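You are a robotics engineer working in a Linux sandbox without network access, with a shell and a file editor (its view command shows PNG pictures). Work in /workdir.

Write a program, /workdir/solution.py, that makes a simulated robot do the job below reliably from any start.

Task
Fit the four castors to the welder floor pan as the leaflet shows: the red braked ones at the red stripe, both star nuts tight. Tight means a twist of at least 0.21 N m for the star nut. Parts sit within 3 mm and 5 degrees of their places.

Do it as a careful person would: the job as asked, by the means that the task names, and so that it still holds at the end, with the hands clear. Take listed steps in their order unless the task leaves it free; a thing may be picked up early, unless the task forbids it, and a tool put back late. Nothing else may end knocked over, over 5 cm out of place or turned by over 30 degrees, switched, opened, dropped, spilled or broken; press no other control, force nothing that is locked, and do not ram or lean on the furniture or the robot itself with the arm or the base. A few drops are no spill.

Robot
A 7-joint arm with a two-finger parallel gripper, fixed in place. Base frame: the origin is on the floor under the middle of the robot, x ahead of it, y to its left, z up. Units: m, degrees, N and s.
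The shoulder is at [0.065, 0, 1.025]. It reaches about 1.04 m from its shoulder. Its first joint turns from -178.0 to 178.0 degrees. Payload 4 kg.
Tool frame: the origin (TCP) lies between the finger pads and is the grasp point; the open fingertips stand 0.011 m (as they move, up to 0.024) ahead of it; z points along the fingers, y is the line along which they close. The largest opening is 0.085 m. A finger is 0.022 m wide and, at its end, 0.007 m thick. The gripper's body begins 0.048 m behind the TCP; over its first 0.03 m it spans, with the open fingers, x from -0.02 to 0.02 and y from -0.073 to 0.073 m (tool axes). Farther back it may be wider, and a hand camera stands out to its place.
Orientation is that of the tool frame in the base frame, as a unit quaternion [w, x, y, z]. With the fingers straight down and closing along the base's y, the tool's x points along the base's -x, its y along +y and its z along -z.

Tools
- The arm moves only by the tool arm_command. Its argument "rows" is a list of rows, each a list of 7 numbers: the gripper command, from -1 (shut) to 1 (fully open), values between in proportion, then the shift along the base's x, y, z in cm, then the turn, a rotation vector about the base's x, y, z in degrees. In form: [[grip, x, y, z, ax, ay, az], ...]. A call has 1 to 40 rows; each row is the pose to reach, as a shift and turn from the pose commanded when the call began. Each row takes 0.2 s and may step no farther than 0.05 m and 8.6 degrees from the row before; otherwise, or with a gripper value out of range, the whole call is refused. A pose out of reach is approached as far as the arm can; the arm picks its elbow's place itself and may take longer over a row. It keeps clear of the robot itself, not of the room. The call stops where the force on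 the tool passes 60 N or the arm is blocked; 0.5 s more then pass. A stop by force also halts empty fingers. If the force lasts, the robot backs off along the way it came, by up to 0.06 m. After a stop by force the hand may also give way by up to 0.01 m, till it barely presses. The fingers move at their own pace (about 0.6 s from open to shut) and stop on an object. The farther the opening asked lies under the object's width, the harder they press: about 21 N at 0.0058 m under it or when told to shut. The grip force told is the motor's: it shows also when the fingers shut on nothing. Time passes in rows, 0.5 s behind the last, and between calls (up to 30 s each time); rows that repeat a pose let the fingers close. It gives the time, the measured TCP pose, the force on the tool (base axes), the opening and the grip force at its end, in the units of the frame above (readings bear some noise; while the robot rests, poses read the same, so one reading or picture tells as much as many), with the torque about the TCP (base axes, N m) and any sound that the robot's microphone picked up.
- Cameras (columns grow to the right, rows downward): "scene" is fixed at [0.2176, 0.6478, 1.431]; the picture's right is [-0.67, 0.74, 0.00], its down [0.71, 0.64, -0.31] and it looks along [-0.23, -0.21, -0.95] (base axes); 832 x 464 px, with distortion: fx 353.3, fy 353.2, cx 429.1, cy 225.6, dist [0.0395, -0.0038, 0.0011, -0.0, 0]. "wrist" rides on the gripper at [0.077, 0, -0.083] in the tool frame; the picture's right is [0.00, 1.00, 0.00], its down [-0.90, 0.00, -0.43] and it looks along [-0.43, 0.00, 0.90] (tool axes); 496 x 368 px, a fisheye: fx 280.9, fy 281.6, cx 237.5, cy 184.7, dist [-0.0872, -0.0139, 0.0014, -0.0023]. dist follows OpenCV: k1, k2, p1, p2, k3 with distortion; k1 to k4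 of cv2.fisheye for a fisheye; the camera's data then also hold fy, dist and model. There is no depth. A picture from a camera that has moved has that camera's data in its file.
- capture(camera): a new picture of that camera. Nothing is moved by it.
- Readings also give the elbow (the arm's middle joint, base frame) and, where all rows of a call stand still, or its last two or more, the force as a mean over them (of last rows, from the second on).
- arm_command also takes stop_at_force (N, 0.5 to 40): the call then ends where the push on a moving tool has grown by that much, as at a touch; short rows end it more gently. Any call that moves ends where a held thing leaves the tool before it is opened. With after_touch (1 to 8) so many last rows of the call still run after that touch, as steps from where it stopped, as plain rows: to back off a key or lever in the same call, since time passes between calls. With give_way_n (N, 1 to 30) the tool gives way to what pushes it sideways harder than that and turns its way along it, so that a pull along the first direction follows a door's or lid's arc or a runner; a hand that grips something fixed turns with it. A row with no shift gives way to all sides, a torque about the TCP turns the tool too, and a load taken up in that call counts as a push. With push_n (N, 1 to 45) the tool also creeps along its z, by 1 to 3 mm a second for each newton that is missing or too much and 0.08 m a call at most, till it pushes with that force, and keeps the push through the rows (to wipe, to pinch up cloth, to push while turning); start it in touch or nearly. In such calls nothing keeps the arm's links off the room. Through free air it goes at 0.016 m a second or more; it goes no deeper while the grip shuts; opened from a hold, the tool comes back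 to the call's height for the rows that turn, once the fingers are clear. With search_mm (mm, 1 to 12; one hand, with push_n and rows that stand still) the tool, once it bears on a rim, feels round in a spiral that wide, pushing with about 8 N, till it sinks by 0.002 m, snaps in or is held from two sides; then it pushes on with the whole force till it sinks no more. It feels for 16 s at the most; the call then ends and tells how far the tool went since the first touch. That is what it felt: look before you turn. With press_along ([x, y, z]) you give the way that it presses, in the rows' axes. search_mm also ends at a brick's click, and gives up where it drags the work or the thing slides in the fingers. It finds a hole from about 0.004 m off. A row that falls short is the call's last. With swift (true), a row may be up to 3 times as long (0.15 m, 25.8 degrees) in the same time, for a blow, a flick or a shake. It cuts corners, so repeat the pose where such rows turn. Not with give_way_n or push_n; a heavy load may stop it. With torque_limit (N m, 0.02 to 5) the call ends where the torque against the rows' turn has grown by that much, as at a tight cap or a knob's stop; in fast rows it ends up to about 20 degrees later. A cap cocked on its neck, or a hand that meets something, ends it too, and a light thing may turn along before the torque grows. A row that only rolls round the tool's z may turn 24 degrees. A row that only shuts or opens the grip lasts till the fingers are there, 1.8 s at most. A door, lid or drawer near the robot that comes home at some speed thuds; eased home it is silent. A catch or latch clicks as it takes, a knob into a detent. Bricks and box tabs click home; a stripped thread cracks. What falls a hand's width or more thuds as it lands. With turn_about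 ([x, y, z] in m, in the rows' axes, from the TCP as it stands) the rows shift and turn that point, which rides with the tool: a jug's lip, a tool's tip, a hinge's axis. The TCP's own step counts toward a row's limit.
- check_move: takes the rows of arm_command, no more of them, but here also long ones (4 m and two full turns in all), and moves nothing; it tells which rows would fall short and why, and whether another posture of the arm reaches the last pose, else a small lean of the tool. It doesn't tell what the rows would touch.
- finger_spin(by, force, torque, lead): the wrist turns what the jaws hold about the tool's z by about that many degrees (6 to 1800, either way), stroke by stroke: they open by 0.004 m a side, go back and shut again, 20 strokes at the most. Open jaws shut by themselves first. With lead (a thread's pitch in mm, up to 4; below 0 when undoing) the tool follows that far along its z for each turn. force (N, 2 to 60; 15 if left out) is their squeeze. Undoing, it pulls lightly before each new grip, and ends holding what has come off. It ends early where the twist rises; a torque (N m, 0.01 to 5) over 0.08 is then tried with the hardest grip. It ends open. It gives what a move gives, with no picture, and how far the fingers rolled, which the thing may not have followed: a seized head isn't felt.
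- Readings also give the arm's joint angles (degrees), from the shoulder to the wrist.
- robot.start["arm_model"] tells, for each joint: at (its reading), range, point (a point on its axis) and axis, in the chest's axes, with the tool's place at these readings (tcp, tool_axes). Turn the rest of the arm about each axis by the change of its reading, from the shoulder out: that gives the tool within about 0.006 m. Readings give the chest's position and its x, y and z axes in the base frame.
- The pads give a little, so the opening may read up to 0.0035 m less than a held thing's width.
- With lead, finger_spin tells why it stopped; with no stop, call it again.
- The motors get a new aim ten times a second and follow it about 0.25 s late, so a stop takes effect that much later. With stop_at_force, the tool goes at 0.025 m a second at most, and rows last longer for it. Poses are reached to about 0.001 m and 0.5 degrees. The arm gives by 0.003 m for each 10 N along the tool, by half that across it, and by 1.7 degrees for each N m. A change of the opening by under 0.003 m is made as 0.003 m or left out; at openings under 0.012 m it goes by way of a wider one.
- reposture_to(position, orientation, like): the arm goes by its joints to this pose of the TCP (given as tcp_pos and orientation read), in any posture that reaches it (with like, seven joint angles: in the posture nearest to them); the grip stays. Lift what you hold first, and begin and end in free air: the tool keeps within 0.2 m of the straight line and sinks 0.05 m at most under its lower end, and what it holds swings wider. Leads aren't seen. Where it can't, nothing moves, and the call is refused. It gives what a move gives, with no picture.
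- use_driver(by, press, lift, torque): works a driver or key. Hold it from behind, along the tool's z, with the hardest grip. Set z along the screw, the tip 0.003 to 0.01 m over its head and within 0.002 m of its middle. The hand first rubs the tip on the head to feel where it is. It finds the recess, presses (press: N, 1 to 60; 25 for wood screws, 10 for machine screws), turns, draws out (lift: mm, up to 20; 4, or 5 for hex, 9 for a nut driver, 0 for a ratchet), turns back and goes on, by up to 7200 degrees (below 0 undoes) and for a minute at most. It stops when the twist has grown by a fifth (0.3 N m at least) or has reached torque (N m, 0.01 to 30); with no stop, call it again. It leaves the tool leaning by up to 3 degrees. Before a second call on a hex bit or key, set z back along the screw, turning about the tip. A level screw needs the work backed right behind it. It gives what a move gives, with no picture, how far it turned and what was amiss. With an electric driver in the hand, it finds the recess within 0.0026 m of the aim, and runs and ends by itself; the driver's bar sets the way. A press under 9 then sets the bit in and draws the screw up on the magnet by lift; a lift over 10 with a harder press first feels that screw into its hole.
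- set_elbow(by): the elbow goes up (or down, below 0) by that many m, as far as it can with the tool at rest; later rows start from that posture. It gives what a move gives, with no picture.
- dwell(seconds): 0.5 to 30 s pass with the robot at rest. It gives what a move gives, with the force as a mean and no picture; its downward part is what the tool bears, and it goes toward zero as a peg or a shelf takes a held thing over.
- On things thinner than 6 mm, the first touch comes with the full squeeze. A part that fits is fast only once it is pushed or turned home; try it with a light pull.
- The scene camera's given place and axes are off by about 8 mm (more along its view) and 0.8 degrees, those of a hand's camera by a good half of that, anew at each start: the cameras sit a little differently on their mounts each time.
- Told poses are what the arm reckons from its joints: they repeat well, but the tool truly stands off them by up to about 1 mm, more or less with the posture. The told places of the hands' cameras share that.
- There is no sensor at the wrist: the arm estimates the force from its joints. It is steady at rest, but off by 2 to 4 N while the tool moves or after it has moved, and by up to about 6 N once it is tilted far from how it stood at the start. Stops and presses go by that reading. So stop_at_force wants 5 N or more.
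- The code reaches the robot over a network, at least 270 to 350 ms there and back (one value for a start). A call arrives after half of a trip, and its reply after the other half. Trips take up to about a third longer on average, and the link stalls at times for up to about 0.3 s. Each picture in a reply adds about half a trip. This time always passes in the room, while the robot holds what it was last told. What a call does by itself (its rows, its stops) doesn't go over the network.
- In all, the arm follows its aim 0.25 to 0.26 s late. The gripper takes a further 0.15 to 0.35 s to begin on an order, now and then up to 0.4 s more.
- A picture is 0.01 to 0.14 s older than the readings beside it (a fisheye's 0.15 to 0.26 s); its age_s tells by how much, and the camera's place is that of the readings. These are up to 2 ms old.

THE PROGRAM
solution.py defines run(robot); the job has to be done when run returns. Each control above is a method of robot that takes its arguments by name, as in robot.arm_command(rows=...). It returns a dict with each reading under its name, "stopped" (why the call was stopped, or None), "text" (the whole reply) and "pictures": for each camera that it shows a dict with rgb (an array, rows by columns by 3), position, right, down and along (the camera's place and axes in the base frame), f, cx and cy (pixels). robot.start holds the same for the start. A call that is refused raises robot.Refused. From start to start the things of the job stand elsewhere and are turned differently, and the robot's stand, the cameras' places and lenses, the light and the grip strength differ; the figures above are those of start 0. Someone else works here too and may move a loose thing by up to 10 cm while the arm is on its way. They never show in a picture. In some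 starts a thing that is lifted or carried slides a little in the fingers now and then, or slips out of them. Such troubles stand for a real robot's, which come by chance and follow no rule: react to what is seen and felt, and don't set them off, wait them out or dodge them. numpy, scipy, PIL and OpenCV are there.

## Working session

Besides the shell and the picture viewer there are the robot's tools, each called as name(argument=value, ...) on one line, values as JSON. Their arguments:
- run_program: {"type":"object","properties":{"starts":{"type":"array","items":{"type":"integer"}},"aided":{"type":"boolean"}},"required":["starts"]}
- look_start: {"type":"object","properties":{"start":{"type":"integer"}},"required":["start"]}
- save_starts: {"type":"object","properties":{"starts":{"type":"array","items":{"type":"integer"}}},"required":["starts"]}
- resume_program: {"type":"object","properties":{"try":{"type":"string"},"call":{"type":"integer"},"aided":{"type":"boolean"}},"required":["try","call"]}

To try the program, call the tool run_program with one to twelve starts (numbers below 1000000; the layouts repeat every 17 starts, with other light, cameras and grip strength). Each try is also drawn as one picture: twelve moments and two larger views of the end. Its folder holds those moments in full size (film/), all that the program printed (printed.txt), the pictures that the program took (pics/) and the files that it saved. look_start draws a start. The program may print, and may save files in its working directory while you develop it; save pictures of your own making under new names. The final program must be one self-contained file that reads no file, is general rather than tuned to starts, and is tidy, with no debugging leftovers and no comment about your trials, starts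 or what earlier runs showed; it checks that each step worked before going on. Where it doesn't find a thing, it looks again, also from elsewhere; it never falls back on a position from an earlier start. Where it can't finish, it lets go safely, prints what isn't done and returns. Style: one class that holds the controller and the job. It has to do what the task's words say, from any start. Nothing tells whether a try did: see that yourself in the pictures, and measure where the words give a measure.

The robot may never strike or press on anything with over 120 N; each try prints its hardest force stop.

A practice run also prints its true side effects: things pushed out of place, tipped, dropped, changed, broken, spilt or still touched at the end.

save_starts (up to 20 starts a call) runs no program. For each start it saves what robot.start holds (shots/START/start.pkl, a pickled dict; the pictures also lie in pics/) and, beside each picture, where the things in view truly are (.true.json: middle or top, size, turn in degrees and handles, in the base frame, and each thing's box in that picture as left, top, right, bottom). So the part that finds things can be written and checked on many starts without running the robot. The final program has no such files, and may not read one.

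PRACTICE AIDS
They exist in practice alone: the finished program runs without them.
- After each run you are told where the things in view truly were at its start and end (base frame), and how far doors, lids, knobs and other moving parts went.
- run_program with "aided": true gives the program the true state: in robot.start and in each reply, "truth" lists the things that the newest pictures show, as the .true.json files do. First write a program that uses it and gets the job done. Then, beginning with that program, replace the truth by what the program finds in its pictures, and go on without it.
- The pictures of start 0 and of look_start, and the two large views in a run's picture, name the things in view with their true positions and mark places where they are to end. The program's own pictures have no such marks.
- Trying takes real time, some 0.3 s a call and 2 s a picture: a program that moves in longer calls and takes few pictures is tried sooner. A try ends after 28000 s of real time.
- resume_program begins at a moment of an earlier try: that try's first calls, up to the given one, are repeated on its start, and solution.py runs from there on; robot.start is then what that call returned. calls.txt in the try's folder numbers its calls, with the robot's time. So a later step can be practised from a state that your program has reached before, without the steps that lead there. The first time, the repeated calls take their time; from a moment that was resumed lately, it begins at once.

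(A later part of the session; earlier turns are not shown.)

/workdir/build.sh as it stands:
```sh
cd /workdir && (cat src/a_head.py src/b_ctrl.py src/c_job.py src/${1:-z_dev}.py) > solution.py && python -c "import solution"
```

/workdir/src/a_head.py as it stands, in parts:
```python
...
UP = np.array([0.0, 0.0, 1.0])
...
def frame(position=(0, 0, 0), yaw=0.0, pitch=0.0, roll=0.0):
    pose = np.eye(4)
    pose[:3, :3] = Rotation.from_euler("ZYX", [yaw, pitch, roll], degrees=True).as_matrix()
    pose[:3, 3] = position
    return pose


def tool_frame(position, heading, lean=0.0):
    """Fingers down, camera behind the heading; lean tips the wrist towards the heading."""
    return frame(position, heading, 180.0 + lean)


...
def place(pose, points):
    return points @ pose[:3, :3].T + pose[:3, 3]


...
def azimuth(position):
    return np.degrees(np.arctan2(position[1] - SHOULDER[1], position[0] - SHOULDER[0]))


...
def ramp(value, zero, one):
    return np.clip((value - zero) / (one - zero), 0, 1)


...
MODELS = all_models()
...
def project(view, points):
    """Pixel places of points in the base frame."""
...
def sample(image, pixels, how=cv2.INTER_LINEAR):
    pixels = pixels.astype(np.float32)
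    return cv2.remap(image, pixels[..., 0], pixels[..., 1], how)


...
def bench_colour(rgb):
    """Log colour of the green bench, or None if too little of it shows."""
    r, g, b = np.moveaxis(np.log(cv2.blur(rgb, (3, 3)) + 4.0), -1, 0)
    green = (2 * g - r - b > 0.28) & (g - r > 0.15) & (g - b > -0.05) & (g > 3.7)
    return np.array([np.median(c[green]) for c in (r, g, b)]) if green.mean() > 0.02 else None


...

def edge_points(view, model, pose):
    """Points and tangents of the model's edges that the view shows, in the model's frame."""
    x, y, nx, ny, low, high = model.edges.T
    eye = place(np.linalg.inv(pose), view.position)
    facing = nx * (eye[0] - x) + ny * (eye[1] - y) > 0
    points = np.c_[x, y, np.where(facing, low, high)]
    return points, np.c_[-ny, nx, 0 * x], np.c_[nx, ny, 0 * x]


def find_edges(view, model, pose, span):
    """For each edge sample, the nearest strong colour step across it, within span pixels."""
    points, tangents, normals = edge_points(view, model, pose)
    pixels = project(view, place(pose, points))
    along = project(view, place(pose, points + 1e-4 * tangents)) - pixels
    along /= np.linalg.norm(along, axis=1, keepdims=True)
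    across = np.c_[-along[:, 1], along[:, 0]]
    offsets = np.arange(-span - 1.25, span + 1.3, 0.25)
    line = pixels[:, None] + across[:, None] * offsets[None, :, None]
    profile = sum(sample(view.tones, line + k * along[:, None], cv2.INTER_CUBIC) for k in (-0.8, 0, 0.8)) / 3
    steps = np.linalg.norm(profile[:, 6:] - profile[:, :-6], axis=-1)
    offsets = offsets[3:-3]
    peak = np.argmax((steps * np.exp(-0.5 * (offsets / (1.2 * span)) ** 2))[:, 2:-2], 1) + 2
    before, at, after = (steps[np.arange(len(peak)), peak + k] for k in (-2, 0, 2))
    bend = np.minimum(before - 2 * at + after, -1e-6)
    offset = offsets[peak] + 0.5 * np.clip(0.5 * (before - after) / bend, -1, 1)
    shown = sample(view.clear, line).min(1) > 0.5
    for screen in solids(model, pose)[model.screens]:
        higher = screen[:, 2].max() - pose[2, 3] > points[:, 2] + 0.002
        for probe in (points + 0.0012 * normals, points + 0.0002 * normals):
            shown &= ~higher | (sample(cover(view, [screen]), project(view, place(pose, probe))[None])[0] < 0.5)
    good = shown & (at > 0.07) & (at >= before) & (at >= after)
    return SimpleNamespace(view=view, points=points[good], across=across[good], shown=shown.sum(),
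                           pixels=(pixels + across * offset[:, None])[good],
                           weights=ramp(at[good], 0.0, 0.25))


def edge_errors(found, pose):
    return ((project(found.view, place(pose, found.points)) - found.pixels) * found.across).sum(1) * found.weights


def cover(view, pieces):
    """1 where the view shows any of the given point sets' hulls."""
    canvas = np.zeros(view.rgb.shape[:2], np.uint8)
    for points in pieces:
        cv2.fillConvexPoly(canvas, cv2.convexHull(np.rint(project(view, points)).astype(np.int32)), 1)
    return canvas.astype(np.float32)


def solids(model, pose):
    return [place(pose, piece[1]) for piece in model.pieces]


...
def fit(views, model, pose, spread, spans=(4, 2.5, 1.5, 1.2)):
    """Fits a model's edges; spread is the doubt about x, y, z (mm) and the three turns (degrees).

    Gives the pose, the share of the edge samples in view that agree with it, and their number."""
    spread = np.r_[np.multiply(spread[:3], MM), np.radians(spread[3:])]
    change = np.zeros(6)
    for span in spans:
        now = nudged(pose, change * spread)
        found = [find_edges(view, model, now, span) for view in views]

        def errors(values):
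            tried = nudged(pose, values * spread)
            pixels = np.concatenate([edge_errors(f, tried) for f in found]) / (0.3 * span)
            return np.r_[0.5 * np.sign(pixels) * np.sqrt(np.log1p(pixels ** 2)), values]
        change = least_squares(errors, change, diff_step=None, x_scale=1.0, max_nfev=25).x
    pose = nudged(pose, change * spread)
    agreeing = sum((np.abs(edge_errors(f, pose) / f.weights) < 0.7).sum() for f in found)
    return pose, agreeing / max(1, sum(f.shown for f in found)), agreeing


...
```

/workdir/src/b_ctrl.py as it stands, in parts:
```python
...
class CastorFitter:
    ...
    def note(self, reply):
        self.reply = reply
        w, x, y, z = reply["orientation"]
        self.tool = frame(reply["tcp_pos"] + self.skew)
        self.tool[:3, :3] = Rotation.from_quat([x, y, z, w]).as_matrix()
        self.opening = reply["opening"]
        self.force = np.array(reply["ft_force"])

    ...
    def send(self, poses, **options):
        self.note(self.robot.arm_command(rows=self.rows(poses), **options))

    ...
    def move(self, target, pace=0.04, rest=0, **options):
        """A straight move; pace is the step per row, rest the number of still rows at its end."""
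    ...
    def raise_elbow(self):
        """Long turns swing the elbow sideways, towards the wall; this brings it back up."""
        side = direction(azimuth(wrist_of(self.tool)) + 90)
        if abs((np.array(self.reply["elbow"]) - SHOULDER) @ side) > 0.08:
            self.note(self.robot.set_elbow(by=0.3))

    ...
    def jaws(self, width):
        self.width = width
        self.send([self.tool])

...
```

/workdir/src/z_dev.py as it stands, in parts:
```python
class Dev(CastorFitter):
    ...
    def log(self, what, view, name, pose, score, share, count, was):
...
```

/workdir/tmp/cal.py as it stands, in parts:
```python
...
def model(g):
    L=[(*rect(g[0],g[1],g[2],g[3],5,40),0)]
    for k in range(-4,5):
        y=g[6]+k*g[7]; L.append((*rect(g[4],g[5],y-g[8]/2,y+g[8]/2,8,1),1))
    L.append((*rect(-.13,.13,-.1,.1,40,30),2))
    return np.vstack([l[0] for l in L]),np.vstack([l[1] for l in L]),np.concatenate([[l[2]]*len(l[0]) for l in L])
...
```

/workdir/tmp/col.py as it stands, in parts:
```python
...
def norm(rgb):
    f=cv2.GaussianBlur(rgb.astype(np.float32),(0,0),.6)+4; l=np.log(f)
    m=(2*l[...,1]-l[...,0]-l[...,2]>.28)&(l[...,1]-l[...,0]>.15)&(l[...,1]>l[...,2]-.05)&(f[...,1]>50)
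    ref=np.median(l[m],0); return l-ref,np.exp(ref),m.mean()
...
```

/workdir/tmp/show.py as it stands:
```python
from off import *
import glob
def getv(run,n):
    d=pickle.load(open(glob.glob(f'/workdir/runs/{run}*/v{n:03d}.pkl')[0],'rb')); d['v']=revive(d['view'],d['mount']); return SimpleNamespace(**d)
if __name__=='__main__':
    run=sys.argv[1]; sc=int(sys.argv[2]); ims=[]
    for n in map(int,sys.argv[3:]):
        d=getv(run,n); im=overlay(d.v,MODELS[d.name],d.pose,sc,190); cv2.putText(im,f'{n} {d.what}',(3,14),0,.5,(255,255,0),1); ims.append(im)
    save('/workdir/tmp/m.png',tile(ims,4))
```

```bash
cd /workdir; grep -v ' pan pan' runs/011_start12/log.txt | cut -c1-330; for s in 3 9; do echo; grep -v -e ' pan pan' -e measure -e grasp -e hold runs/011_start$s/log.txt | cut -c1-330 | tail -n +2; done
```

```text
stock [('braked', 0.74), ('braked', 0.65), ('plain ', 0.71), ('plain ', 0.62), ('clamp ', 0.75), ('clamp ', 0.63), ('washer', 0.8), ('star n', 0.74), ('star n', 0.57), ('washer', 0), ('washer', 0)]
braked castor cost 0.0 lean 0 twists -27 -13 
  1 t75 measure braked sc 0.804 sh 0.88 n 146 d [-0.   0.3 -0. ] -0.6
  2 t87 grasp braked sc 0.030 sh 0.78 n 87 d [-0.1 -0.4 -0. ] 0.0
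  3 t95 hold braked sc 0.777 sh 0.78 n 87 d [ 0.1  0.1 -0. ] 0.2
  5 t100 hold braked sc 0.832 sh 0.83 n 94 d [ 0.1  0.2 -0. ] -0.0
braked castor down: height 0.6 True
  8 t116 sits braked sc 0.000 sh 0.79 n 130 d [ 0.  -0.1 -0. ] 0.0
braked castor cost 1.7 lean 0 twists -133 -10 
  9 t129 measure braked sc 0.737 sh 0.77 n 115 d [ 0.3  0.5 -0. ] -0.1
  10 t141 grasp braked sc 0.030 sh 0.88 n 57 d [-0.2  0.2  0. ] 0.1
  11 t156 hold braked sc 0.723 sh 0.72 n 47 d [-0.1  0.1 -0. ] -0.1
  13 t161 hold braked sc 0.708 sh 0.71 n 46 d [ 0.1  0.1 -0. ] 0.1
braked castor down: height 0.6 False
  16 t177 sits braked sc 0.000 sh 0.76 n 113 d [ 0.3 -0.1 -0. ] 0.0
plain castor cost 0.0 lean 0 twists -4 10 
  17 t183 measure plain  sc 0.795 sh 0.72 n 121 d [ 0.1  0.2 -0. ] -4.2
  18 t195 grasp plain  sc 0.030 sh 0.55 n 61 d [ 0.5 -0.2 -0. ] 1.4
  19 t203 hold plain  sc 0.714 sh 0.88 n 99 d [-0.1  0.1 -1.7] -1.1
  21 t209 hold plain  sc 0.903 sh 0.90 n 102 d [-0. -0.  0.] -0.3
plain castor down: height -0.4 False
  24 t224 sits plain  sc 0.000 sh 0.72 n 118 d [-0.  -0.3 -0. ] -0.3
plain castor cost 3.2 lean 25 twists 120 10 
  25 t238 measure plain  sc 0.121 sh 0.06 n 10 d [-10.2   6.5   0. ] 9.6
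SETBACK the plain castor is not where it was
stock [('plain ', 0.74), ('clamp ', 0.75), ('clamp ', 0.6), ('washer', 0.69), ('star n', 0.69), ('star n', 0.68), ('washer', 0), ('washer', 0)]
plain castor cost 0.0 lean 0 twists -24 8 
  27 t287 measure plain  sc 0.616 sh 0.67 n 104 d [-0.3 -0.5 -0. ] -0.2
  28 t299 grasp plain  sc 0.030 sh 0.86 n 73 d [-0.2 -0.2 -0. ] -0.2
  29 t306 hold plain  sc 0.762 sh 0.94 n 80 d [-0.5 -0.7 -1.5] -0.2
  31 t312 hold plain  sc 0.859 sh 0.86 n 73 d [ 0.1 -0.   0. ] 0.0
plain castor down: height -0.7 False
  34 t324 sits plain  sc 0.000 sh 0.63 n 98 d [ 0.6  0.  -0. ] 0.3
clamp bar cost 1.2 lean 0 twists -11 -11 
  35 t334 measure clamp  sc 0.802 sh 0.75 n 130 d [-0.  -0.2 -0. ] -0.2
  36 t346 grasp clamp  sc 0.026 sh 0.76 n 107 d [0.  0.8 0. ] -0.1
  37 t353 hold clamp  sc 0.746 sh 0.75 n 106 d [-0.3 -0.2  0. ] 0.0
  39 t358 hold clamp  sc 0.671 sh 0.67 n 94 d [ 0.1 -0.1 -0. ] 0.2
clamp bar down: height 0.2 False
  42 t378 sits clamp  sc 0.000 sh 0.63 n 110 d [0.  0.6 0. ] -0.1
clamp bar cost 1.4 lean 5 twists -12 9 
  43 t386 measure clamp  sc 0.881 sh 0.86 n 152 d [ 0.  -0.4  0. ] 0.7
  44 t398 grasp clamp  sc 0.026 sh 0.81 n 119 d [ 0.1 -0.5  0. ] -0.2
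  45 t406 hold clamp  sc 0.764 sh 0.76 n 113 d [-0.3 -0.2  0. ] 0.2
  47 t411 hold clamp  sc 0.750 sh 0.75 n 111 d [-0.1 -0.1  0. ] -0.0
clamp bar down: height -0.7 False
  50 t430 sits clamp  sc 0.000 sh 0.74 n 130 d [-0.1  0.2  0. ] -0.1
washer cost 4.2 lean 0 twists -8 -11 
  51 t437 measure washer sc 0.822 sh 0.81 n 71 d [ 1.6  1.3 -0. ] -0.0
  52 t448 grasp washer sc 0.024 sh 0.64 n 39 d [ 0.5 -0.8 -0. ] 0.0
  53 t455 hold washer sc 0.557 sh 0.56 n 34 d [0.1 0.  0. ] -0.0
  55 t460 hold washer sc 0.836 sh 0.84 n 51 d [-0.2  0.  -0. ] -0.0
washer down: height 7.1 False
  58 t475 sits washer sc 0.000 sh 0.66 n 58 d [ 0.1  0.7 -0. ] 0.0
washer cost 4.2 lean 0 twists -32 -36 
  59 t481 measure washer sc 0.850 sh 0.72 n 63 d [ 1.1  0.6 -0. ] 0.0
  60 t492 grasp washer sc 0.023 sh 0.68 n 40 d [-0.2 -0.3  0. ] -0.0
  61 t500 hold washer sc 0.610 sh 0.61 n 36 d [-0.5  0.4 -0. ] 0.0
  63 t505 hold washer sc 0.475 sh 0.61 n 36 d [-0.5 -0.1 -0.6] 0.0
washer down: height 10.5 True
  66 t520 sits washer sc 0.000 sh 0.61 n 54 d [-2.7 -0.5  0. ] 0.0
star nut cost 1.0 lean -10 twists -33 -6 
  67 t534 measure star n sc 0.719 sh 0.98 n 63 d [ 1.   0.2 -0. ] -0.0
  68 t546 grasp star n sc 0.028 sh 0.89 n 57 d [ 0.5 -0.5 -0. ] 0.0
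  69 t554 hold star n sc 0.906 sh 0.91 n 58 d [-0.1  0.  -0. ] 0.0
  71 t559 hold star n sc 0.844 sh 0.84 n 54 d [ 0. -0. -0.] 0.0
star nut down: height 13.2 True
  73 t573 hold star n sc 0.891 sh 0.89 n 57 d [-0.8 -0.5  0. ] 0.0
  75 t578 hold star n sc 0.828 sh 0.83 n 53 d [-0.  0. -0.] 0.0
star nut down: height 6.7 False
  78 t593 sits star n sc 0.000 sh 0.97 n 62 d [ 0.3  0.2 -0. ] -0.0
sweep 96 lean 0
-0.09/-0.09 0.00/-0.04 -0.10/0.01 -0.10/-0.08 -0.01/-0.03 -0.04/-0.01 -0.03/0.01 -0.01/-0.07 -0.08/-0.06 -0.10/-0.06 -0.03/-0.02 -0.11/-0.08 -0.17/-0.11 -0.02/-0.01 -0.10/-0.08 -0.11/-0.07 -0.02/-0.09 -0.11/-0.13 -0.08/-0.08 -0.12/-0.02 -0.14/-0.04 -0.14/-0.13 -0.13/-0.07 -0.06/-0.05 -0.12/-0.14 -0.04/-0.12 -0.01/-0.14 -0.02/-0.
  80 t1187 sits star n sc 0.000 sh 0.80 n 51 d [ 0.4  0.  -0. ] -0.0
star nut cost 1.2 lean 0 twists -40 -11 
  81 t1195 measure star n sc 0.673 sh 0.92 n 59 d [-0.   0.1 -0. ] 0.0
  82 t1206 grasp star n sc 0.027 sh 0.83 n 53 d [-0.6 -0.6 -0. ] 0.0
  83 t1214 hold star n sc 0.766 sh 0.77 n 49 d [ 0.1  0.  -0. ] 0.0
  85 t1219 hold star n sc 0.828 sh 0.83 n 53 d [ 0.1 -0.  -0. ] -0.0
star nut down: height 7.0 False
  88 t1234 sits star n sc 0.000 sh 0.92 n 59 d [ 0.1  0.2 -0. ] -0.0
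sweep 96 lean 0
-0.05/0.01 -0.11/-0.08 0.01/-0.04 0.02/0.07 0.01/-0.06 0.02/-0.12 0.00/-0.01 0.03/0.05 -0.03/-0.03 -0.03/-0.04 -0.11/-0.15 -0.05/-0.07 -0.02/-0.03 0.01/0.07 -0.04/-0.04 -0.03/-0.01 0.00/0.10 -0.13/-0.10 -0.02/-0.07 -0.06/-0.05 -0.04/-0.03 -0.02/0.00 0.09/-0.04 0.11/0.01 0.05/-0.12 0.02/-0.03 0.03/-0.10 0.14/0.03 0.03/-0.13 -0.00
  90 t1831 sits star n sc 0.000 sh 0.84 n 54 d [-0.   0.2 -0. ] -0.0

braked castor cost 0.6 lean 10 twists -39 -46 
braked castor down: height 0.8 False
  8 t114 sits braked sc 0.000 sh 0.77 n 124 d [ 0.2 -0.1 -0. ] -0.1
braked castor cost 4.1 lean 30 twists 96 -43 
braked castor down: height -0.8 False
  16 t182 sits braked sc 0.000 sh 0.78 n 138 d [-0.  -0.1  0. ] -0.1
plain castor cost 1.6 lean 5 twists 57 -25 
plain castor down: height -0.1 False
  24 t246 sits plain  sc 0.000 sh 0.75 n 115 d [-0.4 -0.5 -0. ] 0.2
plain castor cost 6.0 lean 20 twists 6 63 staged
plain castor cost 0.0 lean 0 twists -36 -30 
plain castor down: height 0.3 False
  34 t338 sits plain  sc 0.000 sh 0.67 n 110 d [-0.1  0.2 -0. ] 0.1
clamp bar cost 1.9 lean 0 twists -41 18 
clamp bar down: height -0.1 False
  42 t390 sits clamp  sc 0.000 sh 0.80 n 136 d [ 0.1  0.3 -0. ] -0.3
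clamp bar cost 6.4 lean 20 twists 71 7 
clamp bar down: height -1.3 False
  50 t451 sits clamp  sc 0.000 sh 0.75 n 123 d [ 0.   0.3 -0. ] -0.6
washer cost 3.0 lean 10 twists -21 -13 
washer down: height 6.7 False
  58 t497 sits washer sc 0.000 sh 0.66 n 58 d [0.5 0.2 0. ] -0.0
washer cost 5.3 lean 15 twists -16 -10 
washer down: height 5.8 False
  66 t539 sits washer sc 0.000 sh 0.77 n 68 d [0.4 0.1 0. ] 0.0
star nut cost 1.2 lean 0 twists -43 -27 
star nut down: height 8.9 False
  74 t588 sits star n sc 0.000 sh 0.97 n 62 d [ 0.2 -0.1 -0. ] -0.0
sweep 88 lean 0
0.12/0.03 0.02/0.07 -0.03/-0.04 0.00/0.02 0.11/0.14 -0.11/-0.02 0.09/0.11 0.00/0.05 -0.07/-0.02 -0.18/-0.15 -0.05/-0.03 -0.01/-0.01 0.03/0.00 0.01/-0.08 0.00/-0.05 0.28/0.26 -0.02/-0.01 -0.05/-0.04 0.01/-0.03 -0.00/0.04 0.08/0.11 0.10/0.14 0.06/0.08 0.10/0.14 0.17/0.01 0.17/0.03 0.28/0.13 0.16/0.02 0.36/0.21 0.07/-0.05 0.17/0.09
  76 t1221 sits star n sc 0.000 sh 0.75 n 48 d [ 0.3 -0.3 -0. ] -0.0
star nut cost 2.3 lean 15 twists -45 -10 
star nut down: height 6.8 False
  84 t1269 sits star n sc 0.000 sh 0.91 n 58 d [ 0.2  0.3 -0. ] -0.0
sweep 64 lean 25
-0.08/-0.07 0.09/0.05 0.01/0.05 0.03/0.02 -0.10/0.01 0.14/0.23 0.07/0.10 0.25/0.22 0.03/0.05 0.11/0.13 0.02/0.05 -0.05/-0.07 0.21/0.17 -0.12/-0.13 0.09/0.17 0.03/0.10 0.18/0.24 0.26/0.23 0.02/0.02 -0.14/-0.17 0.14/0.22 0.06/0.05 0.21/0.12 0.02/0.08 0.10/0.14 -0.04/0.01 0.05/0.04 -0.25/-0.23 0.13/0.25 0.19/0.27 -0.10/-0.14 0.14/0
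stock [('washer', 0.81), ('washer', 0), ('washer', 0)]

braked castor cost 1.5 lean 0 twists 121 -33 
braked castor down: height 0.4 False
  8 t130 sits braked sc 0.000 sh 0.75 n 123 d [ 0.2 -0.1 -0. ] -0.1
braked castor cost 2.9 lean 25 twists 67 -32 
braked castor down: height 0.2 False
  16 t195 sits braked sc 0.000 sh 0.81 n 141 d [ 0.2 -0.2 -0. ] -0.1
plain castor cost 1.1 lean 15 twists 14 -16 
plain castor down: height -1.5 False
  24 t240 sits plain  sc 0.000 sh 0.68 n 104 d [-0.4 -0.3 -0. ] 0.1
plain castor cost 3.6 lean 30 twists 55 -24 
plain castor down: height -0.7 False
  32 t306 sits plain  sc 0.000 sh 0.84 n 135 d [-0.1 -0.1 -0. ] -0.0
clamp bar cost 1.9 lean 0 twists -60 29 
clamp bar down: height -0.5 False
  40 t363 sits clamp  sc 0.000 sh 0.78 n 134 d [-0.4  0.   0. ] -0.3
clamp bar cost 4.6 lean 10 twists 115 0 
clamp bar down: height -0.7 False
  48 t428 sits clamp  sc 0.000 sh 0.85 n 150 d [0.1 0.2 0. ] -0.6
washer cost 4.2 lean 0 twists -39 -1 
washer down: height 11.8 True
washer down: height 12.5 True
washer down: height 6.6 False
  64 t512 sits washer sc 0.000 sh 0.74 n 65 d [ 0.4 -0.2 -0. ] 0.0
washer cost 5.2 lean 15 twists -41 1 
washer down: height 6.0 False
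  72 t552 sits washer sc 0.000 sh 0.64 n 56 d [0.3 0.  0. ] -0.0
star nut cost 1.2 lean 0 twists -40 -1 
star nut down: height 7.4 False
  80 t600 sits star n sc 0.000 sh 0.88 n 56 d [ 0.4  0.1 -0. ] 0.0
sweep 96 lean 0
0.09/0.27 0.12/0.19 0.17/0.18 0.20/0.23 0.14/0.22 0.02/0.24 0.25/0.18 0.16/0.12 0.22/0.25 0.30/0.32 0.20/0.24 0.36/0.32 0.24/0.28 0.11/0.12 0.13/0.06 0.26/0.15 0.12/0.20 0.11/0.23 0.10/0.09 0.20/0.07 0.25/0.29 0.26/0.17 0.36/0.25 0.21/0.22 0.29/0.26 0.23/0.19 0.40/0.34 0.27/0.18 0.21/0.10 0.22/0.14 0.38/0.11 0.33/0.12 0.29/0.15 
  82 t1191 sits star n sc 0.000 sh 0.67 n 43 d [ 0.2 -0.4 -0. ] -0.0
star nut cost 2.2 lean 15 twists -36 -33 
star nut down: height 7.3 False
  90 t1237 sits star n sc 0.000 sh 0.97 n 62 d [ 0.1  0.1 -0. ] -0.0
sweep 80 lean 15
0.11/0.36 0.25/0.15 0.39/0.31 0.20/0.22 0.38/0.41 0.21/0.27 0.22/0.21 0.33/0.35 0.27/0.17 0.29/0.26 0.07/0.28 0.25/0.27 0.23/0.28 0.26/0.15 0.29/0.25 0.16/0.15 0.37/0.19 0.39/0.35 0.25/0.23 0.37/0.22 0.29/0.39 0.20/0.22 0.33/0.34 0.29/0.37 0.17/0.21 0.32/0.31 0.25/0.21 0.21/0.32 0.23/0.21 0.44/0.32 0.24/0.32 0.36/0.23 0.24/0.33 
  92 t1933 sits star n sc 0.000 sh 0.89 n 57 d [-0.  0. -0.] 0.0
```

```bash
cd /workdir && for s in 12 3 9; do grep '/' runs/011_start$s/log.txt | python -c "
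import sys
for l in sys.stdin:
    t=l.split(); print(' '.join('%d'%round(100*(float(a.split('/')[0])-float(a.split('/')[1]))) if '/' in a else a for a in t))"; done; grep -n capture runs/011_start12/calls.txt | tail -12 | tr '\n' ' '; python tmp/show.py 011_start12 5 51 52 53 55 59 60 61 63 66 71 73 80; cp tmp/m.png tmp/m1.png
```

```text
0 4 -11 -2 2 -3 -4 6 -2 -4 -1 -3 -6 -1 -2 -4 7 2 0 -10 -10 -1 -6 -1 2 8 13 7 2 6 -6 0 8 3072
-6 -3 5 -5 7 14 1 -2 0 1 4 2 1 -6 0 -2 -10 -3 5 -1 -1 -2 13 10 17 5 13 11 16 7 18 10 27 3072
9 -5 1 -2 -3 -9 -2 -5 -5 -3 -2 0 3 9 5 2 -1 -1 4 -4 -3 -4 -2 -4 16 14 15 14 15 12 8 -2 4 -7 -6 7 3080
-1 4 -4 1 -11 -9 -3 3 -2 -2 -3 2 4 1 -8 -7 -6 3 0 3 -8 1 9 -6 -4 -5 1 -2 -12 -8 4 0 -3 5 16 -3 SETBACK the star nut is not on its stud
-18 -7 -1 -3 -8 -22 7 4 -3 -2 -4 4 -4 -1 7 11 -8 -12 1 13 -4 9 11 -1 3 4 6 9 11 8 27 21 14 3072
-25 10 8 -2 -3 -6 1 -2 10 3 -21 -2 -5 11 4 1 18 4 2 15 -10 -2 -1 -8 -4 1 4 -11 2 12 -8 13 -9 3 -6 12 9 17 5 7 3120
300:300 554.4 s capture 303:303 559.0 s capture 314:314 573.7 s capture 317:317 578.8 s capture 327:327 593.2 s capture 661:661 1187.1 s capture 665:665 1195.3 s capture 673:673 1206.5 s capture 678:678 1214.1 s capture 681:681 1219.2 s capture 691:691 1233.8 s capture 1025:1025 1831.2 s capture 
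```

View /workdir/tmp/m1.png

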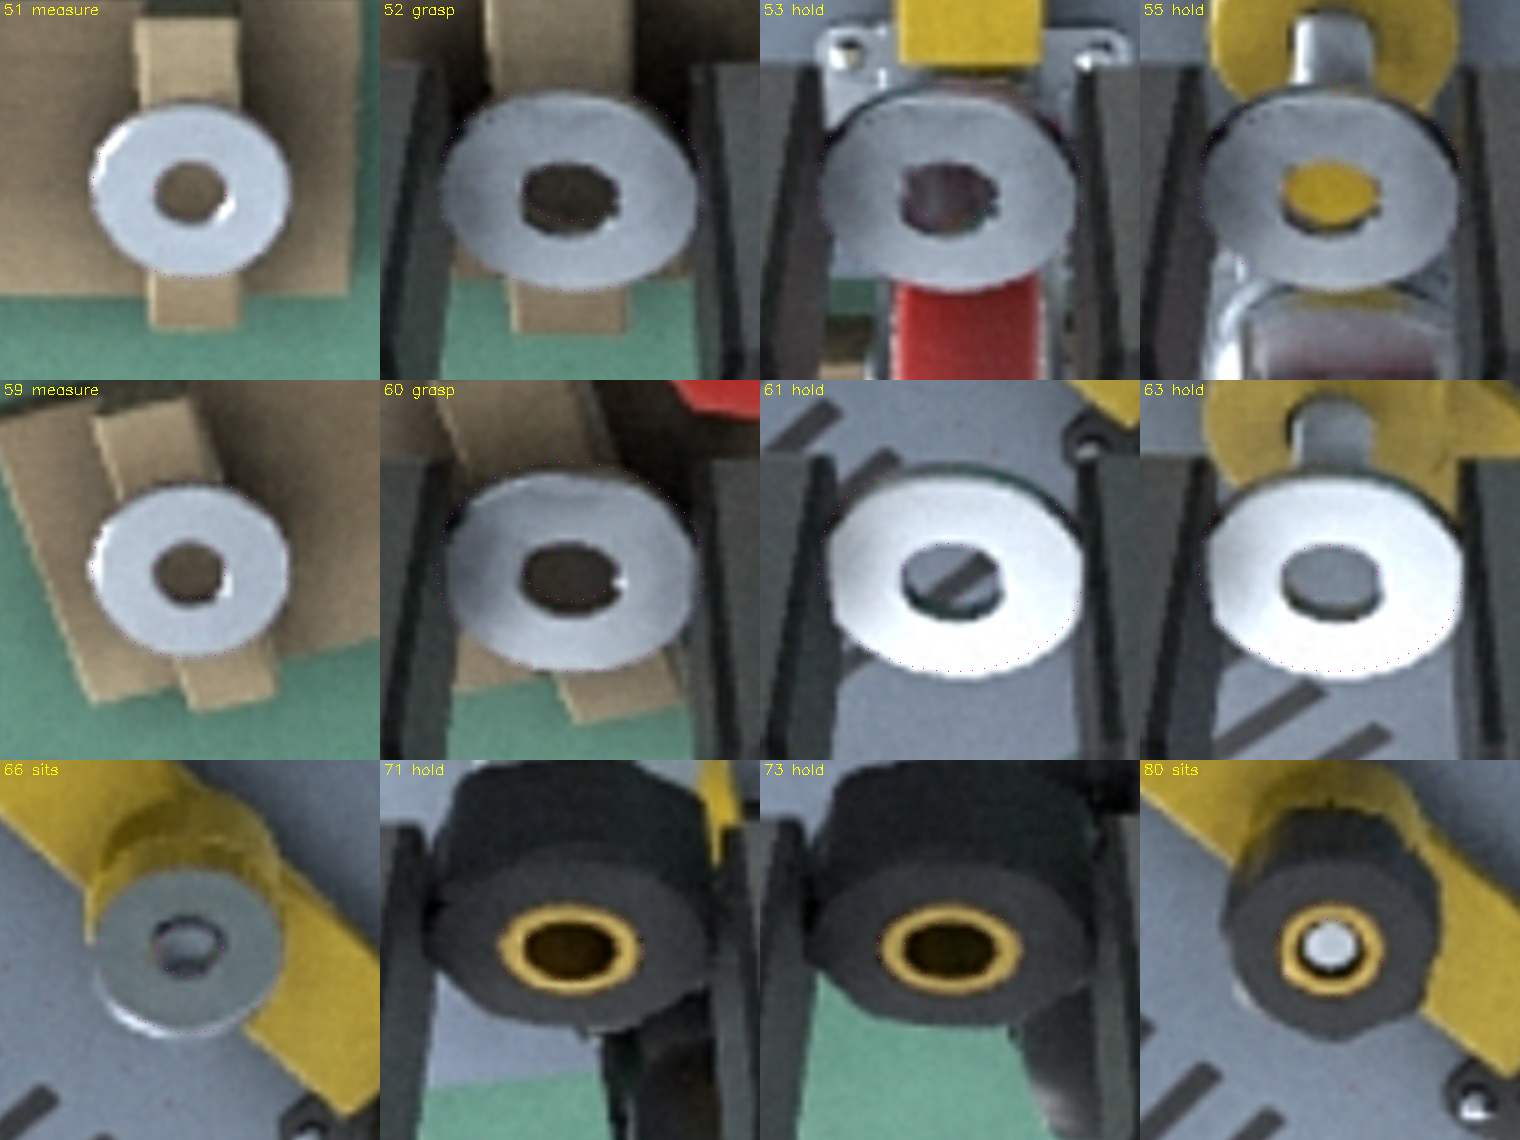

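View /workdir/runs/011_start3/film.png

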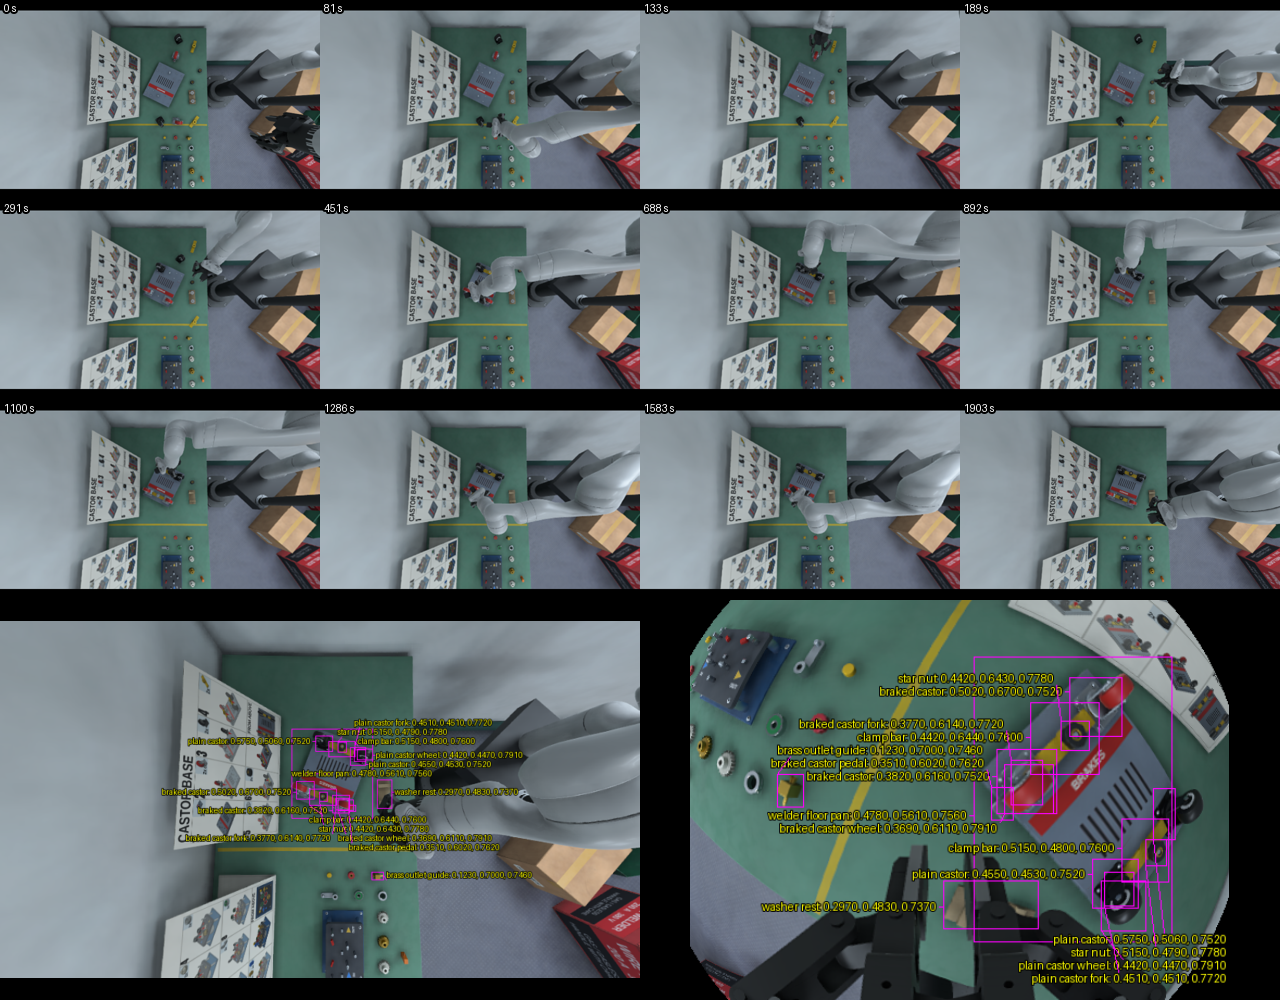

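```bash
cd /workdir && cat > src/z_exp.py <<'EOF'


def run(robot):
    f = CastorFitter(robot)
    axis = f.tool[:3, 3].copy(); axis[2] = 0.797
    def nut():
        t = robot.capture(camera="wrist")["truth"]
        t = t["things"] if isinstance(t, dict) else t
        get = lambda n: [x["yaw"] for x in t if x["name"] == n and np.hypot(*(np.array(x["centre"][:2]) - axis[:2])) < .02]
        return get("star nut"), get("clamp bar")
    mid = azimuth(axis) - 180
    f.width = 0.042
    f.move(tool_frame(axis, mid + 50)); f.raise_elbow()
    print(nut())
    for stroke in range(5):
        f.width = 0.042
        f.move(tool_frame(axis, mid + 50))
        f.jaws(0.0); f.send([f.tool] * 2)
        out = ['shut %.2f %s:' % (f.reply['ft_torque'][2], nut())]
        steps = [100] if stroke < 3 else [6] * 14 if stroke == 3 else [12] * 6
        for step in steps:
            n = int(np.ceil(step / 8))
            f.note(robot.arm_command(rows=[[-1, 0, 0, 0, 0, 0, -step * k / n] for k in range(1, n + 1)]))
            out.append('%.2f/%s' % (f.reply['ft_torque'][2], nut()[0]))
        if stroke >= 3:
            out.append('decay ' + ' '.join('%.2f' % robot.dwell(seconds=0.5)['ft_torque'][2] for _ in range(6)))
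        f.jaws(0.042)
        if stroke >= 3:
            out.append('open ' + ' '.join('%.2f' % robot.dwell(seconds=0.5)['ft_torque'][2] for _ in range(6)))
        print(' '.join(out).replace('.0]', ']').replace('[', '').replace(']', ''), nut())
    for torque in (0.21, 0.3, 0.4, 0.6):
        r = robot.finger_spin(by=60, torque=torque, force=60, lead=1.25)
        print(torque, r['text'].split('\n')[-3:], nut())
EOF
sh build.sh z_exp
```

```text
(no output)
```

resume_program(try="009_start1", call=339, aided=true)

```text
start 1: the program ran to its end; ended at 1109 s after 112 calls; force stops 0; side effects: none; picture: runs/012_start1/film.png
truly, at the start (base frame, m): welder floor pan middle [0.311, 0.513, 0.756], turned -49.0 degrees; braked castor middle [0.438, 0.366, 0.732], turned -150.0 degrees; braked castor middle [0.068, 0.612, 0.732], turned -106.0 degrees; clamp bar middle [0.169, 0.707, 0.739], turned 52.0 degrees; wide washer middle [0.179, 0.387, 0.746], turned -36.0 degrees; plain castor middle [0.242, 0.741, 0.732], turned -124.0 degrees; plain castor middle [0.514, 0.407, 0.732], turned 20.0 degrees; clamp bar middle [0.441, 0.194, 0.739], turned 179.0 degrees; wide washer middle [0.225, 0.353, 0.746], turned -36.0 degrees; star nut middle [0.083, 0.443, 0.736], turned 51.0 degrees; star nut middle [0.388, 0.28, 0.736], turned -24.0 degrees; braked castor wheel middle [0.426, 0.359, 0.771], turned to -0.0 degrees (shut 0.0, open 360.0); braked castor pedal middle [0.408, 0.349, 0.742], turned to -0.0 degrees (shut 0.0, open 24.0); braked castor fork middle [0.434, 0.363, 0.752], turned to 0.0 degrees (shut 0.0, open 360.0); plain castor wheel middle [0.528, 0.412, 0.771], turned to -0.0 degrees (shut 0.0, open 360.0); plain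 castor fork middle [0.519, 0.409, 0.752], turned to 0.0 degrees (shut 0.0, open 360.0)
truly, at the end (base frame, m): welder floor pan middle [0.31, 0.514, 0.756], turned -49.0 degrees; braked castor middle [0.201, 0.539, 0.752], turned -139.0 degrees; braked castor middle [0.301, 0.625, 0.752], turned 41.0 degrees; clamp bar middle [0.37, 0.446, 0.76], turned -51.0 degrees; wide washer middle [0.252, 0.582, 0.77], turned -35.0 degrees; plain castor middle [0.32, 0.403, 0.752], turned -139.0 degrees; plain castor middle [0.419, 0.489, 0.752], turned 41.0 degrees; clamp bar middle [0.252, 0.581, 0.76], turned 131.0 degrees; star nut middle [0.369, 0.446, 0.778], turned 28.0 degrees; star nut middle [0.251, 0.582, 0.778], turned -167.0 degrees; plain castor fork middle [0.423, 0.492, 0.772], turned to 1.7 degrees (shut 0.0, open 360.0); plain castor fork middle [0.316, 0.399, 0.772], turned to 0.3 degrees (shut 0.0, open 360.0); plain castor wheel middle [0.429, 0.498, 0.791], turned to 1.3 degrees (shut 0.0, open 360.0); plain castor wheel middle [0.309, 0.393, 0.791], turned to -0.6 degrees (shut 0.0, open 360.0); washer rest middle [0.202, 0.37, 0.737], turned -36.0 degrees; braked castor fork middle [0.305, 0.628, 0.772], turned to 0.6 degrees (shut 0.0, open 360.0)
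truly, parts that move: braked castor wheel turns from 0 (shut) to 360 (open) degrees: -0 at the start, -0 to -0 on the way, -0 at the end; braked castor pedal turns from 0 (shut) to 24 (open) degrees: -0 at the start, -0 to -0 on the way, -0 at the end; braked castor fork turns from 0 (shut) to 360 (open) degrees: 0 at the start, 0 to 0.6 on the way, 0.6 at the end; plain castor wheel turns from 0 (shut) to 360 (open) degrees: -0 at the start, -0 to -0 on the way, -0 at the end; plain castor fork turns from 0 (shut) to 360 (open) degrees: 0 at the start, 0 to 0 on the way, 0 at the end; plain castor fork turns from 0 (shut) to 360 (open) degrees: 1.7 at the start, 1.7 to 1.7 on the way, 1.7 at the end; plain castor fork turns from 0 (shut) to 360 (open) degrees: 0.3 at the start, 0.3 to 0.3 on the way, 0.3 at the end; plain castor wheel turns from 0 (shut) to 360 (open) degrees: 1.3 at the start, 1.3 to 1.3 on the way, 1.3 at the end
([50.0], [-49.0])
shut -0.05 (51, -49): 0.07/-49 ([-49.0], [-49.0])
shut 0.10 (-49, -49): -0.07/-150 ([-150.0], [-49.0])
shut 0.08 (-150, -49): 0.02/110 ([110.0], [-49.0])
shut 0.03 (110, -49): 0.02/104 0.20/98 0.22/92 0.29/86 0.13/80 0.22/74 0.24/69 0.12/68 0.16/66 0.24/61 0.18/55 0.50/50 0.44/46 0.24/40 decay 0.09 0.03 -0.06 -0.01 0.00 0.06 open -0.09 -0.09 -0.09 -0.09 -0.09 -0.09 ([40.0], [-50.0])
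shut 0.14 (40, -50): 0.18/40 0.38/39 0.43/31 0.37/30 0.33/30 0.48/30 decay 0.40 0.33 0.33 0.33 0.27 0.29 open 0.20 0.20 0.19 0.20 0.20 0.20 ([29.0], [-51.0])
0.21 ['fingers rolled: 0.0', 'strokes: 2', 'stopped: the twist at the wrist rose to the torque asked for'] ([30.0], [-51.0])
0.3 ['fingers rolled: 16.0', 'strokes: 2', 'stopped: the twist at the wrist rose to the torque asked for'] ([29.0], [-51.0])
0.4 ['chest axes: [[1.0, 0.0, 0.0], [0.0, 1.0, 0.0], [0.0, 0.0, 1.0]]', 'fingers rolled: 60.0', 'strokes: 3'] ([28.0], [-51.0])
0.6 ['chest axes: [[1.0, 0.0, 0.0], [0.0, 1.0, 0.0], [0.0, 0.0, 1.0]]', 'fingers rolled: 60.0', 'strokes: 1'] ([28.0], [-51.0])
```

```bash
cd /workdir && ls runs/011_start3/film; python - <<'EOF'
import cv2,glob,numpy as np
fs=sorted(glob.glob('/workdir/runs/011_start3/film/*.png'))
ims=[cv2.imread(f) for f in fs[9:12]]; h,w=ims[0].shape[:2]; print(h,w)
cv2.imwrite('/workdir/tmp/m.png',np.hstack([cv2.resize(i[int(.28*h):int(.68*h),int(.4*w):int(.65*w)],(480,430),interpolation=cv2.INTER_CUBIC) for i in ims]))
EOF
```

```text
00_0s.png
01_81s.png
02_133s.png
03_189s.png
04_291s.png
05_451s.png
06_688s.png
07_892s.png
08_1100s.png
09_1286s.png
10_1583s.png
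11_1903s.png
400 640
```

View /workdir/tmp/m.png

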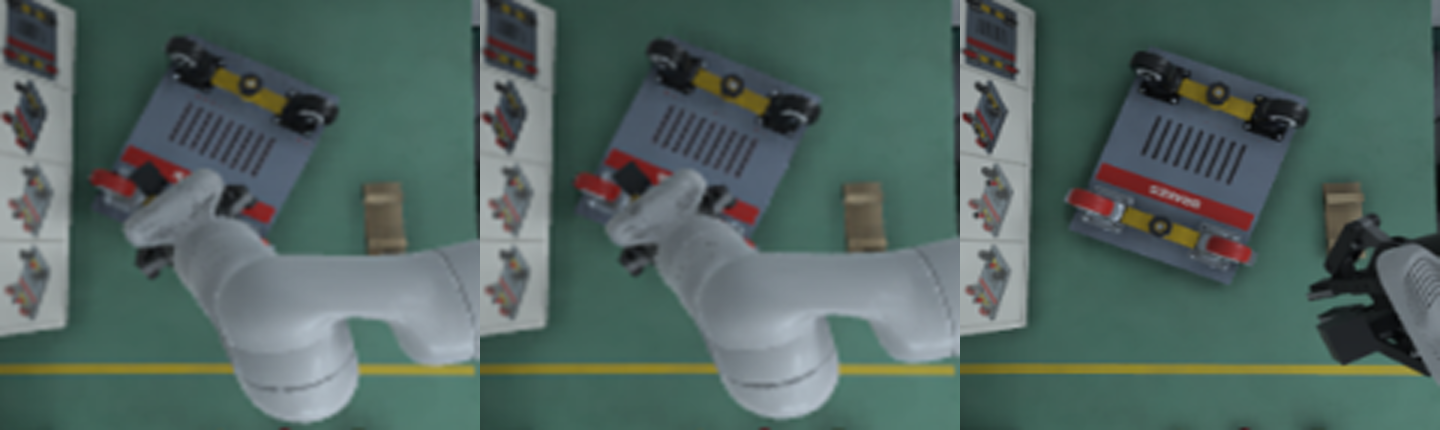

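```bash
cd /workdir && python - <<'EOF'
a=open('src/a_head.py').read()
i=a.index('def edge_points'); j=a.index('def cover(')
a=a[:i]+'''def edge_points(view, model, pose):
    """The model's edge samples as the view shows them, in the model's frame.

    Of a wall that faces the camera, the upper or the lower edge may show: both are listed, as twins."""
    x, y, nx, ny, low, high = model.edges.T
    eye = place(np.linalg.inv(pose), view.position)
    low = np.where(nx * (eye[0] - x) + ny * (eye[1] - y) > 0, low, high)
    upper, lower, walls = np.c_[x, y, high], np.c_[x, y, low], np.flatnonzero(low < high)
    numbers = np.r_[np.arange(len(x)), walls]
    return np.vstack([upper, lower[walls]]), np.vstack([lower, upper[walls]]), numbers


def find_edges(view, model, pose, span):
    """For each edge sample, the nearest strong colour step across it, within span pixels."""
    points, twins, numbers = edge_points(view, model, pose)
    normals = np.c_[model.edges[numbers, 2:4], 0 * numbers]
    pixels = project(view, place(pose, points))
    along = project(view, place(pose, points + 1e-4 * np.cross(UP, normals))) - pixels
    along /= np.linalg.norm(along, axis=1, keepdims=True)
    across = np.c_[-along[:, 1], along[:, 0]]
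    offsets = np.arange(-span - 1.25, span + 1.3, 0.25)
    line = pixels[:, None] + across[:, None] * offsets[None, :, None]
    profile = sum(sample(view.tones, line + k * along[:, None], cv2.INTER_CUBIC) for k in (-0.8, 0, 0.8)) / 3
    steps = np.linalg.norm(profile[:, 6:] - profile[:, :-6], axis=-1)
    offsets = offsets[3:-3]
    peak = np.argmax((steps * np.exp(-0.5 * (offsets / (1.2 * span)) ** 2))[:, 2:-2], 1) + 2
    before, at, after = (steps[np.arange(len(peak)), peak + k] for k in (-2, 0, 2))
    bend = np.minimum(before - 2 * at + after, -1e-6)
    offset = offsets[peak] + 0.5 * np.clip(0.5 * (before - after) / bend, -1, 1)
    shown = sample(view.clear, line).min(1) > 0.5
    for screen in solids(model, pose)[model.screens]:
        higher = screen[:, 2].max() - pose[2, 3] > points[:, 2] + 0.002
        for probe in (points + 0.0012 * normals, points + 0.0002 * normals):
            shown &= ~higher | (sample(cover(view, [screen]), project(view, place(pose, probe))[None])[0] < 0.5)
    good = shown & (at > 0.06) & (at >= before) & (at >= after)
    return SimpleNamespace(view=view, points=np.stack([points[good], twins[good]]), across=across[good],
                           pixels=(pixels + across * offset[:, None])[good], weights=ramp(at[good], 0.0, 0.25),
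                           numbers=numbers[good], shown=len(set(numbers[shown])))


def edge_errors(found, pose):
    own, twin = ((project(found.view, place(pose, found.points)) - found.pixels) * found.across).sum(-1)
    return np.where(np.abs(own) < np.abs(twin), own, twin) * found.weights


'''+a[j:]
a=a.replace("agreeing = sum((np.abs(edge_errors(f, pose) / f.weights) < 0.7).sum() for f in found)","agreeing = sum(len(set(f.numbers[np.abs(edge_errors(f, pose)) < 0.7 * f.weights])) for f in found)")
open('src/a_head.py','w').write(a)
EOF
cat > tmp/t10.py <<'EOF'
from show import *
np.set_printoptions(suppress=True,linewidth=150)
import collections
def tones(v,g):
    b=bench_colour(v.rgb); b=np.log([80.,115,100]) if b is None else b
    r,gg,bb=np.moveaxis(((v.rgb+4.0)/np.exp(b))**g/(2*g),-1,0); v.tones=np.dstack([(r+gg+bb)/3,1.3*(r-gg),1.3*(bb-gg)]).astype(np.float32)
res=collections.defaultdict(list)
for run in ('009_start1','011_start12','011_start3','011_start9'):
    for f in sorted(glob.glob(f'runs/{run}/v*.pkl')):
        d=getv(run,int(f[-7:-4]))
        if d.what not in('grasp','hold'): continue
        m=MODELS[d.name]; v=d.v
        if d.what=='grasp': H={}
        for g in (.5,1,1.6):
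            tones(v,g); t=2 if m.period else .02
            if d.what=='grasp':
                p,sh,c=fit([v],m,d.was,(1.5,1.5,.02,.02,.02,t)); H[g]=np.linalg.inv(v.tool)@p
            else: p,sh,c=fit([v],m,v.tool@H[g],(1.5,1.5,.02,.02,.02,t),spans=(2.5,1.5,1.2))
            e=1000*((np.linalg.inv(v.tool)@p)[:2,3]-H[g][:2,3])
            q,sh2,c=fit([v],m,p,(3,3,3,.02,.02,t),spans=(1.5,1.2,1.2))
            res[d.name,d.what,g].append([*e,1000*(q[2,3]-p[2,3]),sh,sh2])
for k in sorted(res): print(k,len(res[k]),np.mean(res[k],0).round(2),np.std(res[k],0)[:3].round(2))
EOF
python tmp/t10.py
```

```text
('braked castor', 'grasp', 0.5) 8 [0.   0.   0.07 0.83 0.86] [0.   0.   0.58]
('braked castor', 'grasp', 1) 8 [ 0.    0.   -0.21  0.86  0.88] [0.  0.  0.6]
('braked castor', 'grasp', 1.6) 8 [ 0.    0.   -0.57  0.84  0.89] [0.   0.   0.59]
('braked castor', 'hold', 0.5) 16 [ 0.18 -0.03 -0.14  0.78  0.81] [0.22 0.15 0.71]
('braked castor', 'hold', 1) 16 [ 0.17  0.04 -0.29  0.81  0.84] [0.19 0.17 0.67]
('braked castor', 'hold', 1.6) 16 [ 0.15  0.02 -0.57  0.81  0.84] [0.17 0.14 0.76]
('clamp bar', 'grasp', 0.5) 8 [0.   0.   0.38 0.8  0.8 ] [0.   0.   0.25]
('clamp bar', 'grasp', 1) 8 [0.   0.   0.18 0.82 0.82] [0.   0.   0.32]
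('clamp bar', 'grasp', 1.6) 8 [ 0.    0.   -0.12  0.78  0.78] [0.   0.   0.48]
('clamp bar', 'hold', 0.5) 16 [-0.14 -0.11  0.08  0.75  0.76] [0.19 0.12 0.42]
('clamp bar', 'hold', 1) 16 [-0.13 -0.01  0.4   0.76  0.76] [0.09 0.11 0.42]
('clamp bar', 'hold', 1.6) 16 [-0.1   0.08  0.32  0.72  0.74] [0.15 0.14 0.47]
('plain castor', 'grasp', 0.5) 9 [ 0.    0.   -1.21  0.8   0.86] [0.   0.   0.29]
('plain castor', 'grasp', 1) 9 [ 0.    0.   -0.74  0.71  0.75] [0.   0.   0.36]
('plain castor', 'grasp', 1.6) 9 [ 0.    0.   -0.37  0.65  0.67] [0.   0.   0.33]
('plain castor', 'hold', 0.5) 16 [ 0.15  0.04 -1.56  0.77  0.89] [0.34 0.21 0.54]
('plain castor', 'hold', 1) 16 [ 0.23 -0.12 -1.28  0.85  0.93] [0.22 0.16 0.46]
('plain castor', 'hold', 1.6) 16 [ 0.17 -0.1  -1.    0.81  0.88] [0.23 0.2  0.42]
('star nut', 'grasp', 0.5) 8 [ 0.    0.   -2.68  0.77  0.92] [0.   0.   0.49]
('star nut', 'grasp', 1) 8 [ 0.    0.   -2.51  0.62  0.74] [0.   0.   0.55]
('star nut', 'grasp', 1.6) 8 [ 0.    0.   -1.62  0.49  0.57] [0.   0.   0.58]
('star nut', 'hold', 0.5) 18 [-0.05 -0.01 -1.66  0.76  0.84] [0.32 0.14 0.81]
('star nut', 'hold', 1) 18 [-0.06 -0.09 -1.83  0.65  0.72] [0.31 0.25 0.57]
('star nut', 'hold', 1.6) 18 [-0.08  0.01 -1.43  0.51  0.55] [0.25 0.14 0.57]
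('washer', 'grasp', 0.5) 8 [0.   0.   0.69 0.86 0.88] [0.   0.   0.47]
('washer', 'grasp', 1) 8 [0.   0.   0.48 0.82 0.81] [0.   0.   0.66]
('washer', 'grasp', 1.6) 8 [0.   0.   0.07 0.74 0.75] [0.   0.   0.68]
('washer', 'hold', 0.5) 20 [-0.17 -0.11  0.82  0.83  0.87] [0.16 0.12 0.95]
('washer', 'hold', 1) 20 [-0.14 -0.06  0.48  0.84  0.88] [0.23 0.13 1.03]
('washer', 'hold', 1.6) 20 [-0.11 -0.    0.32  0.83  0.84] [0.31 0.11 0.77]
```

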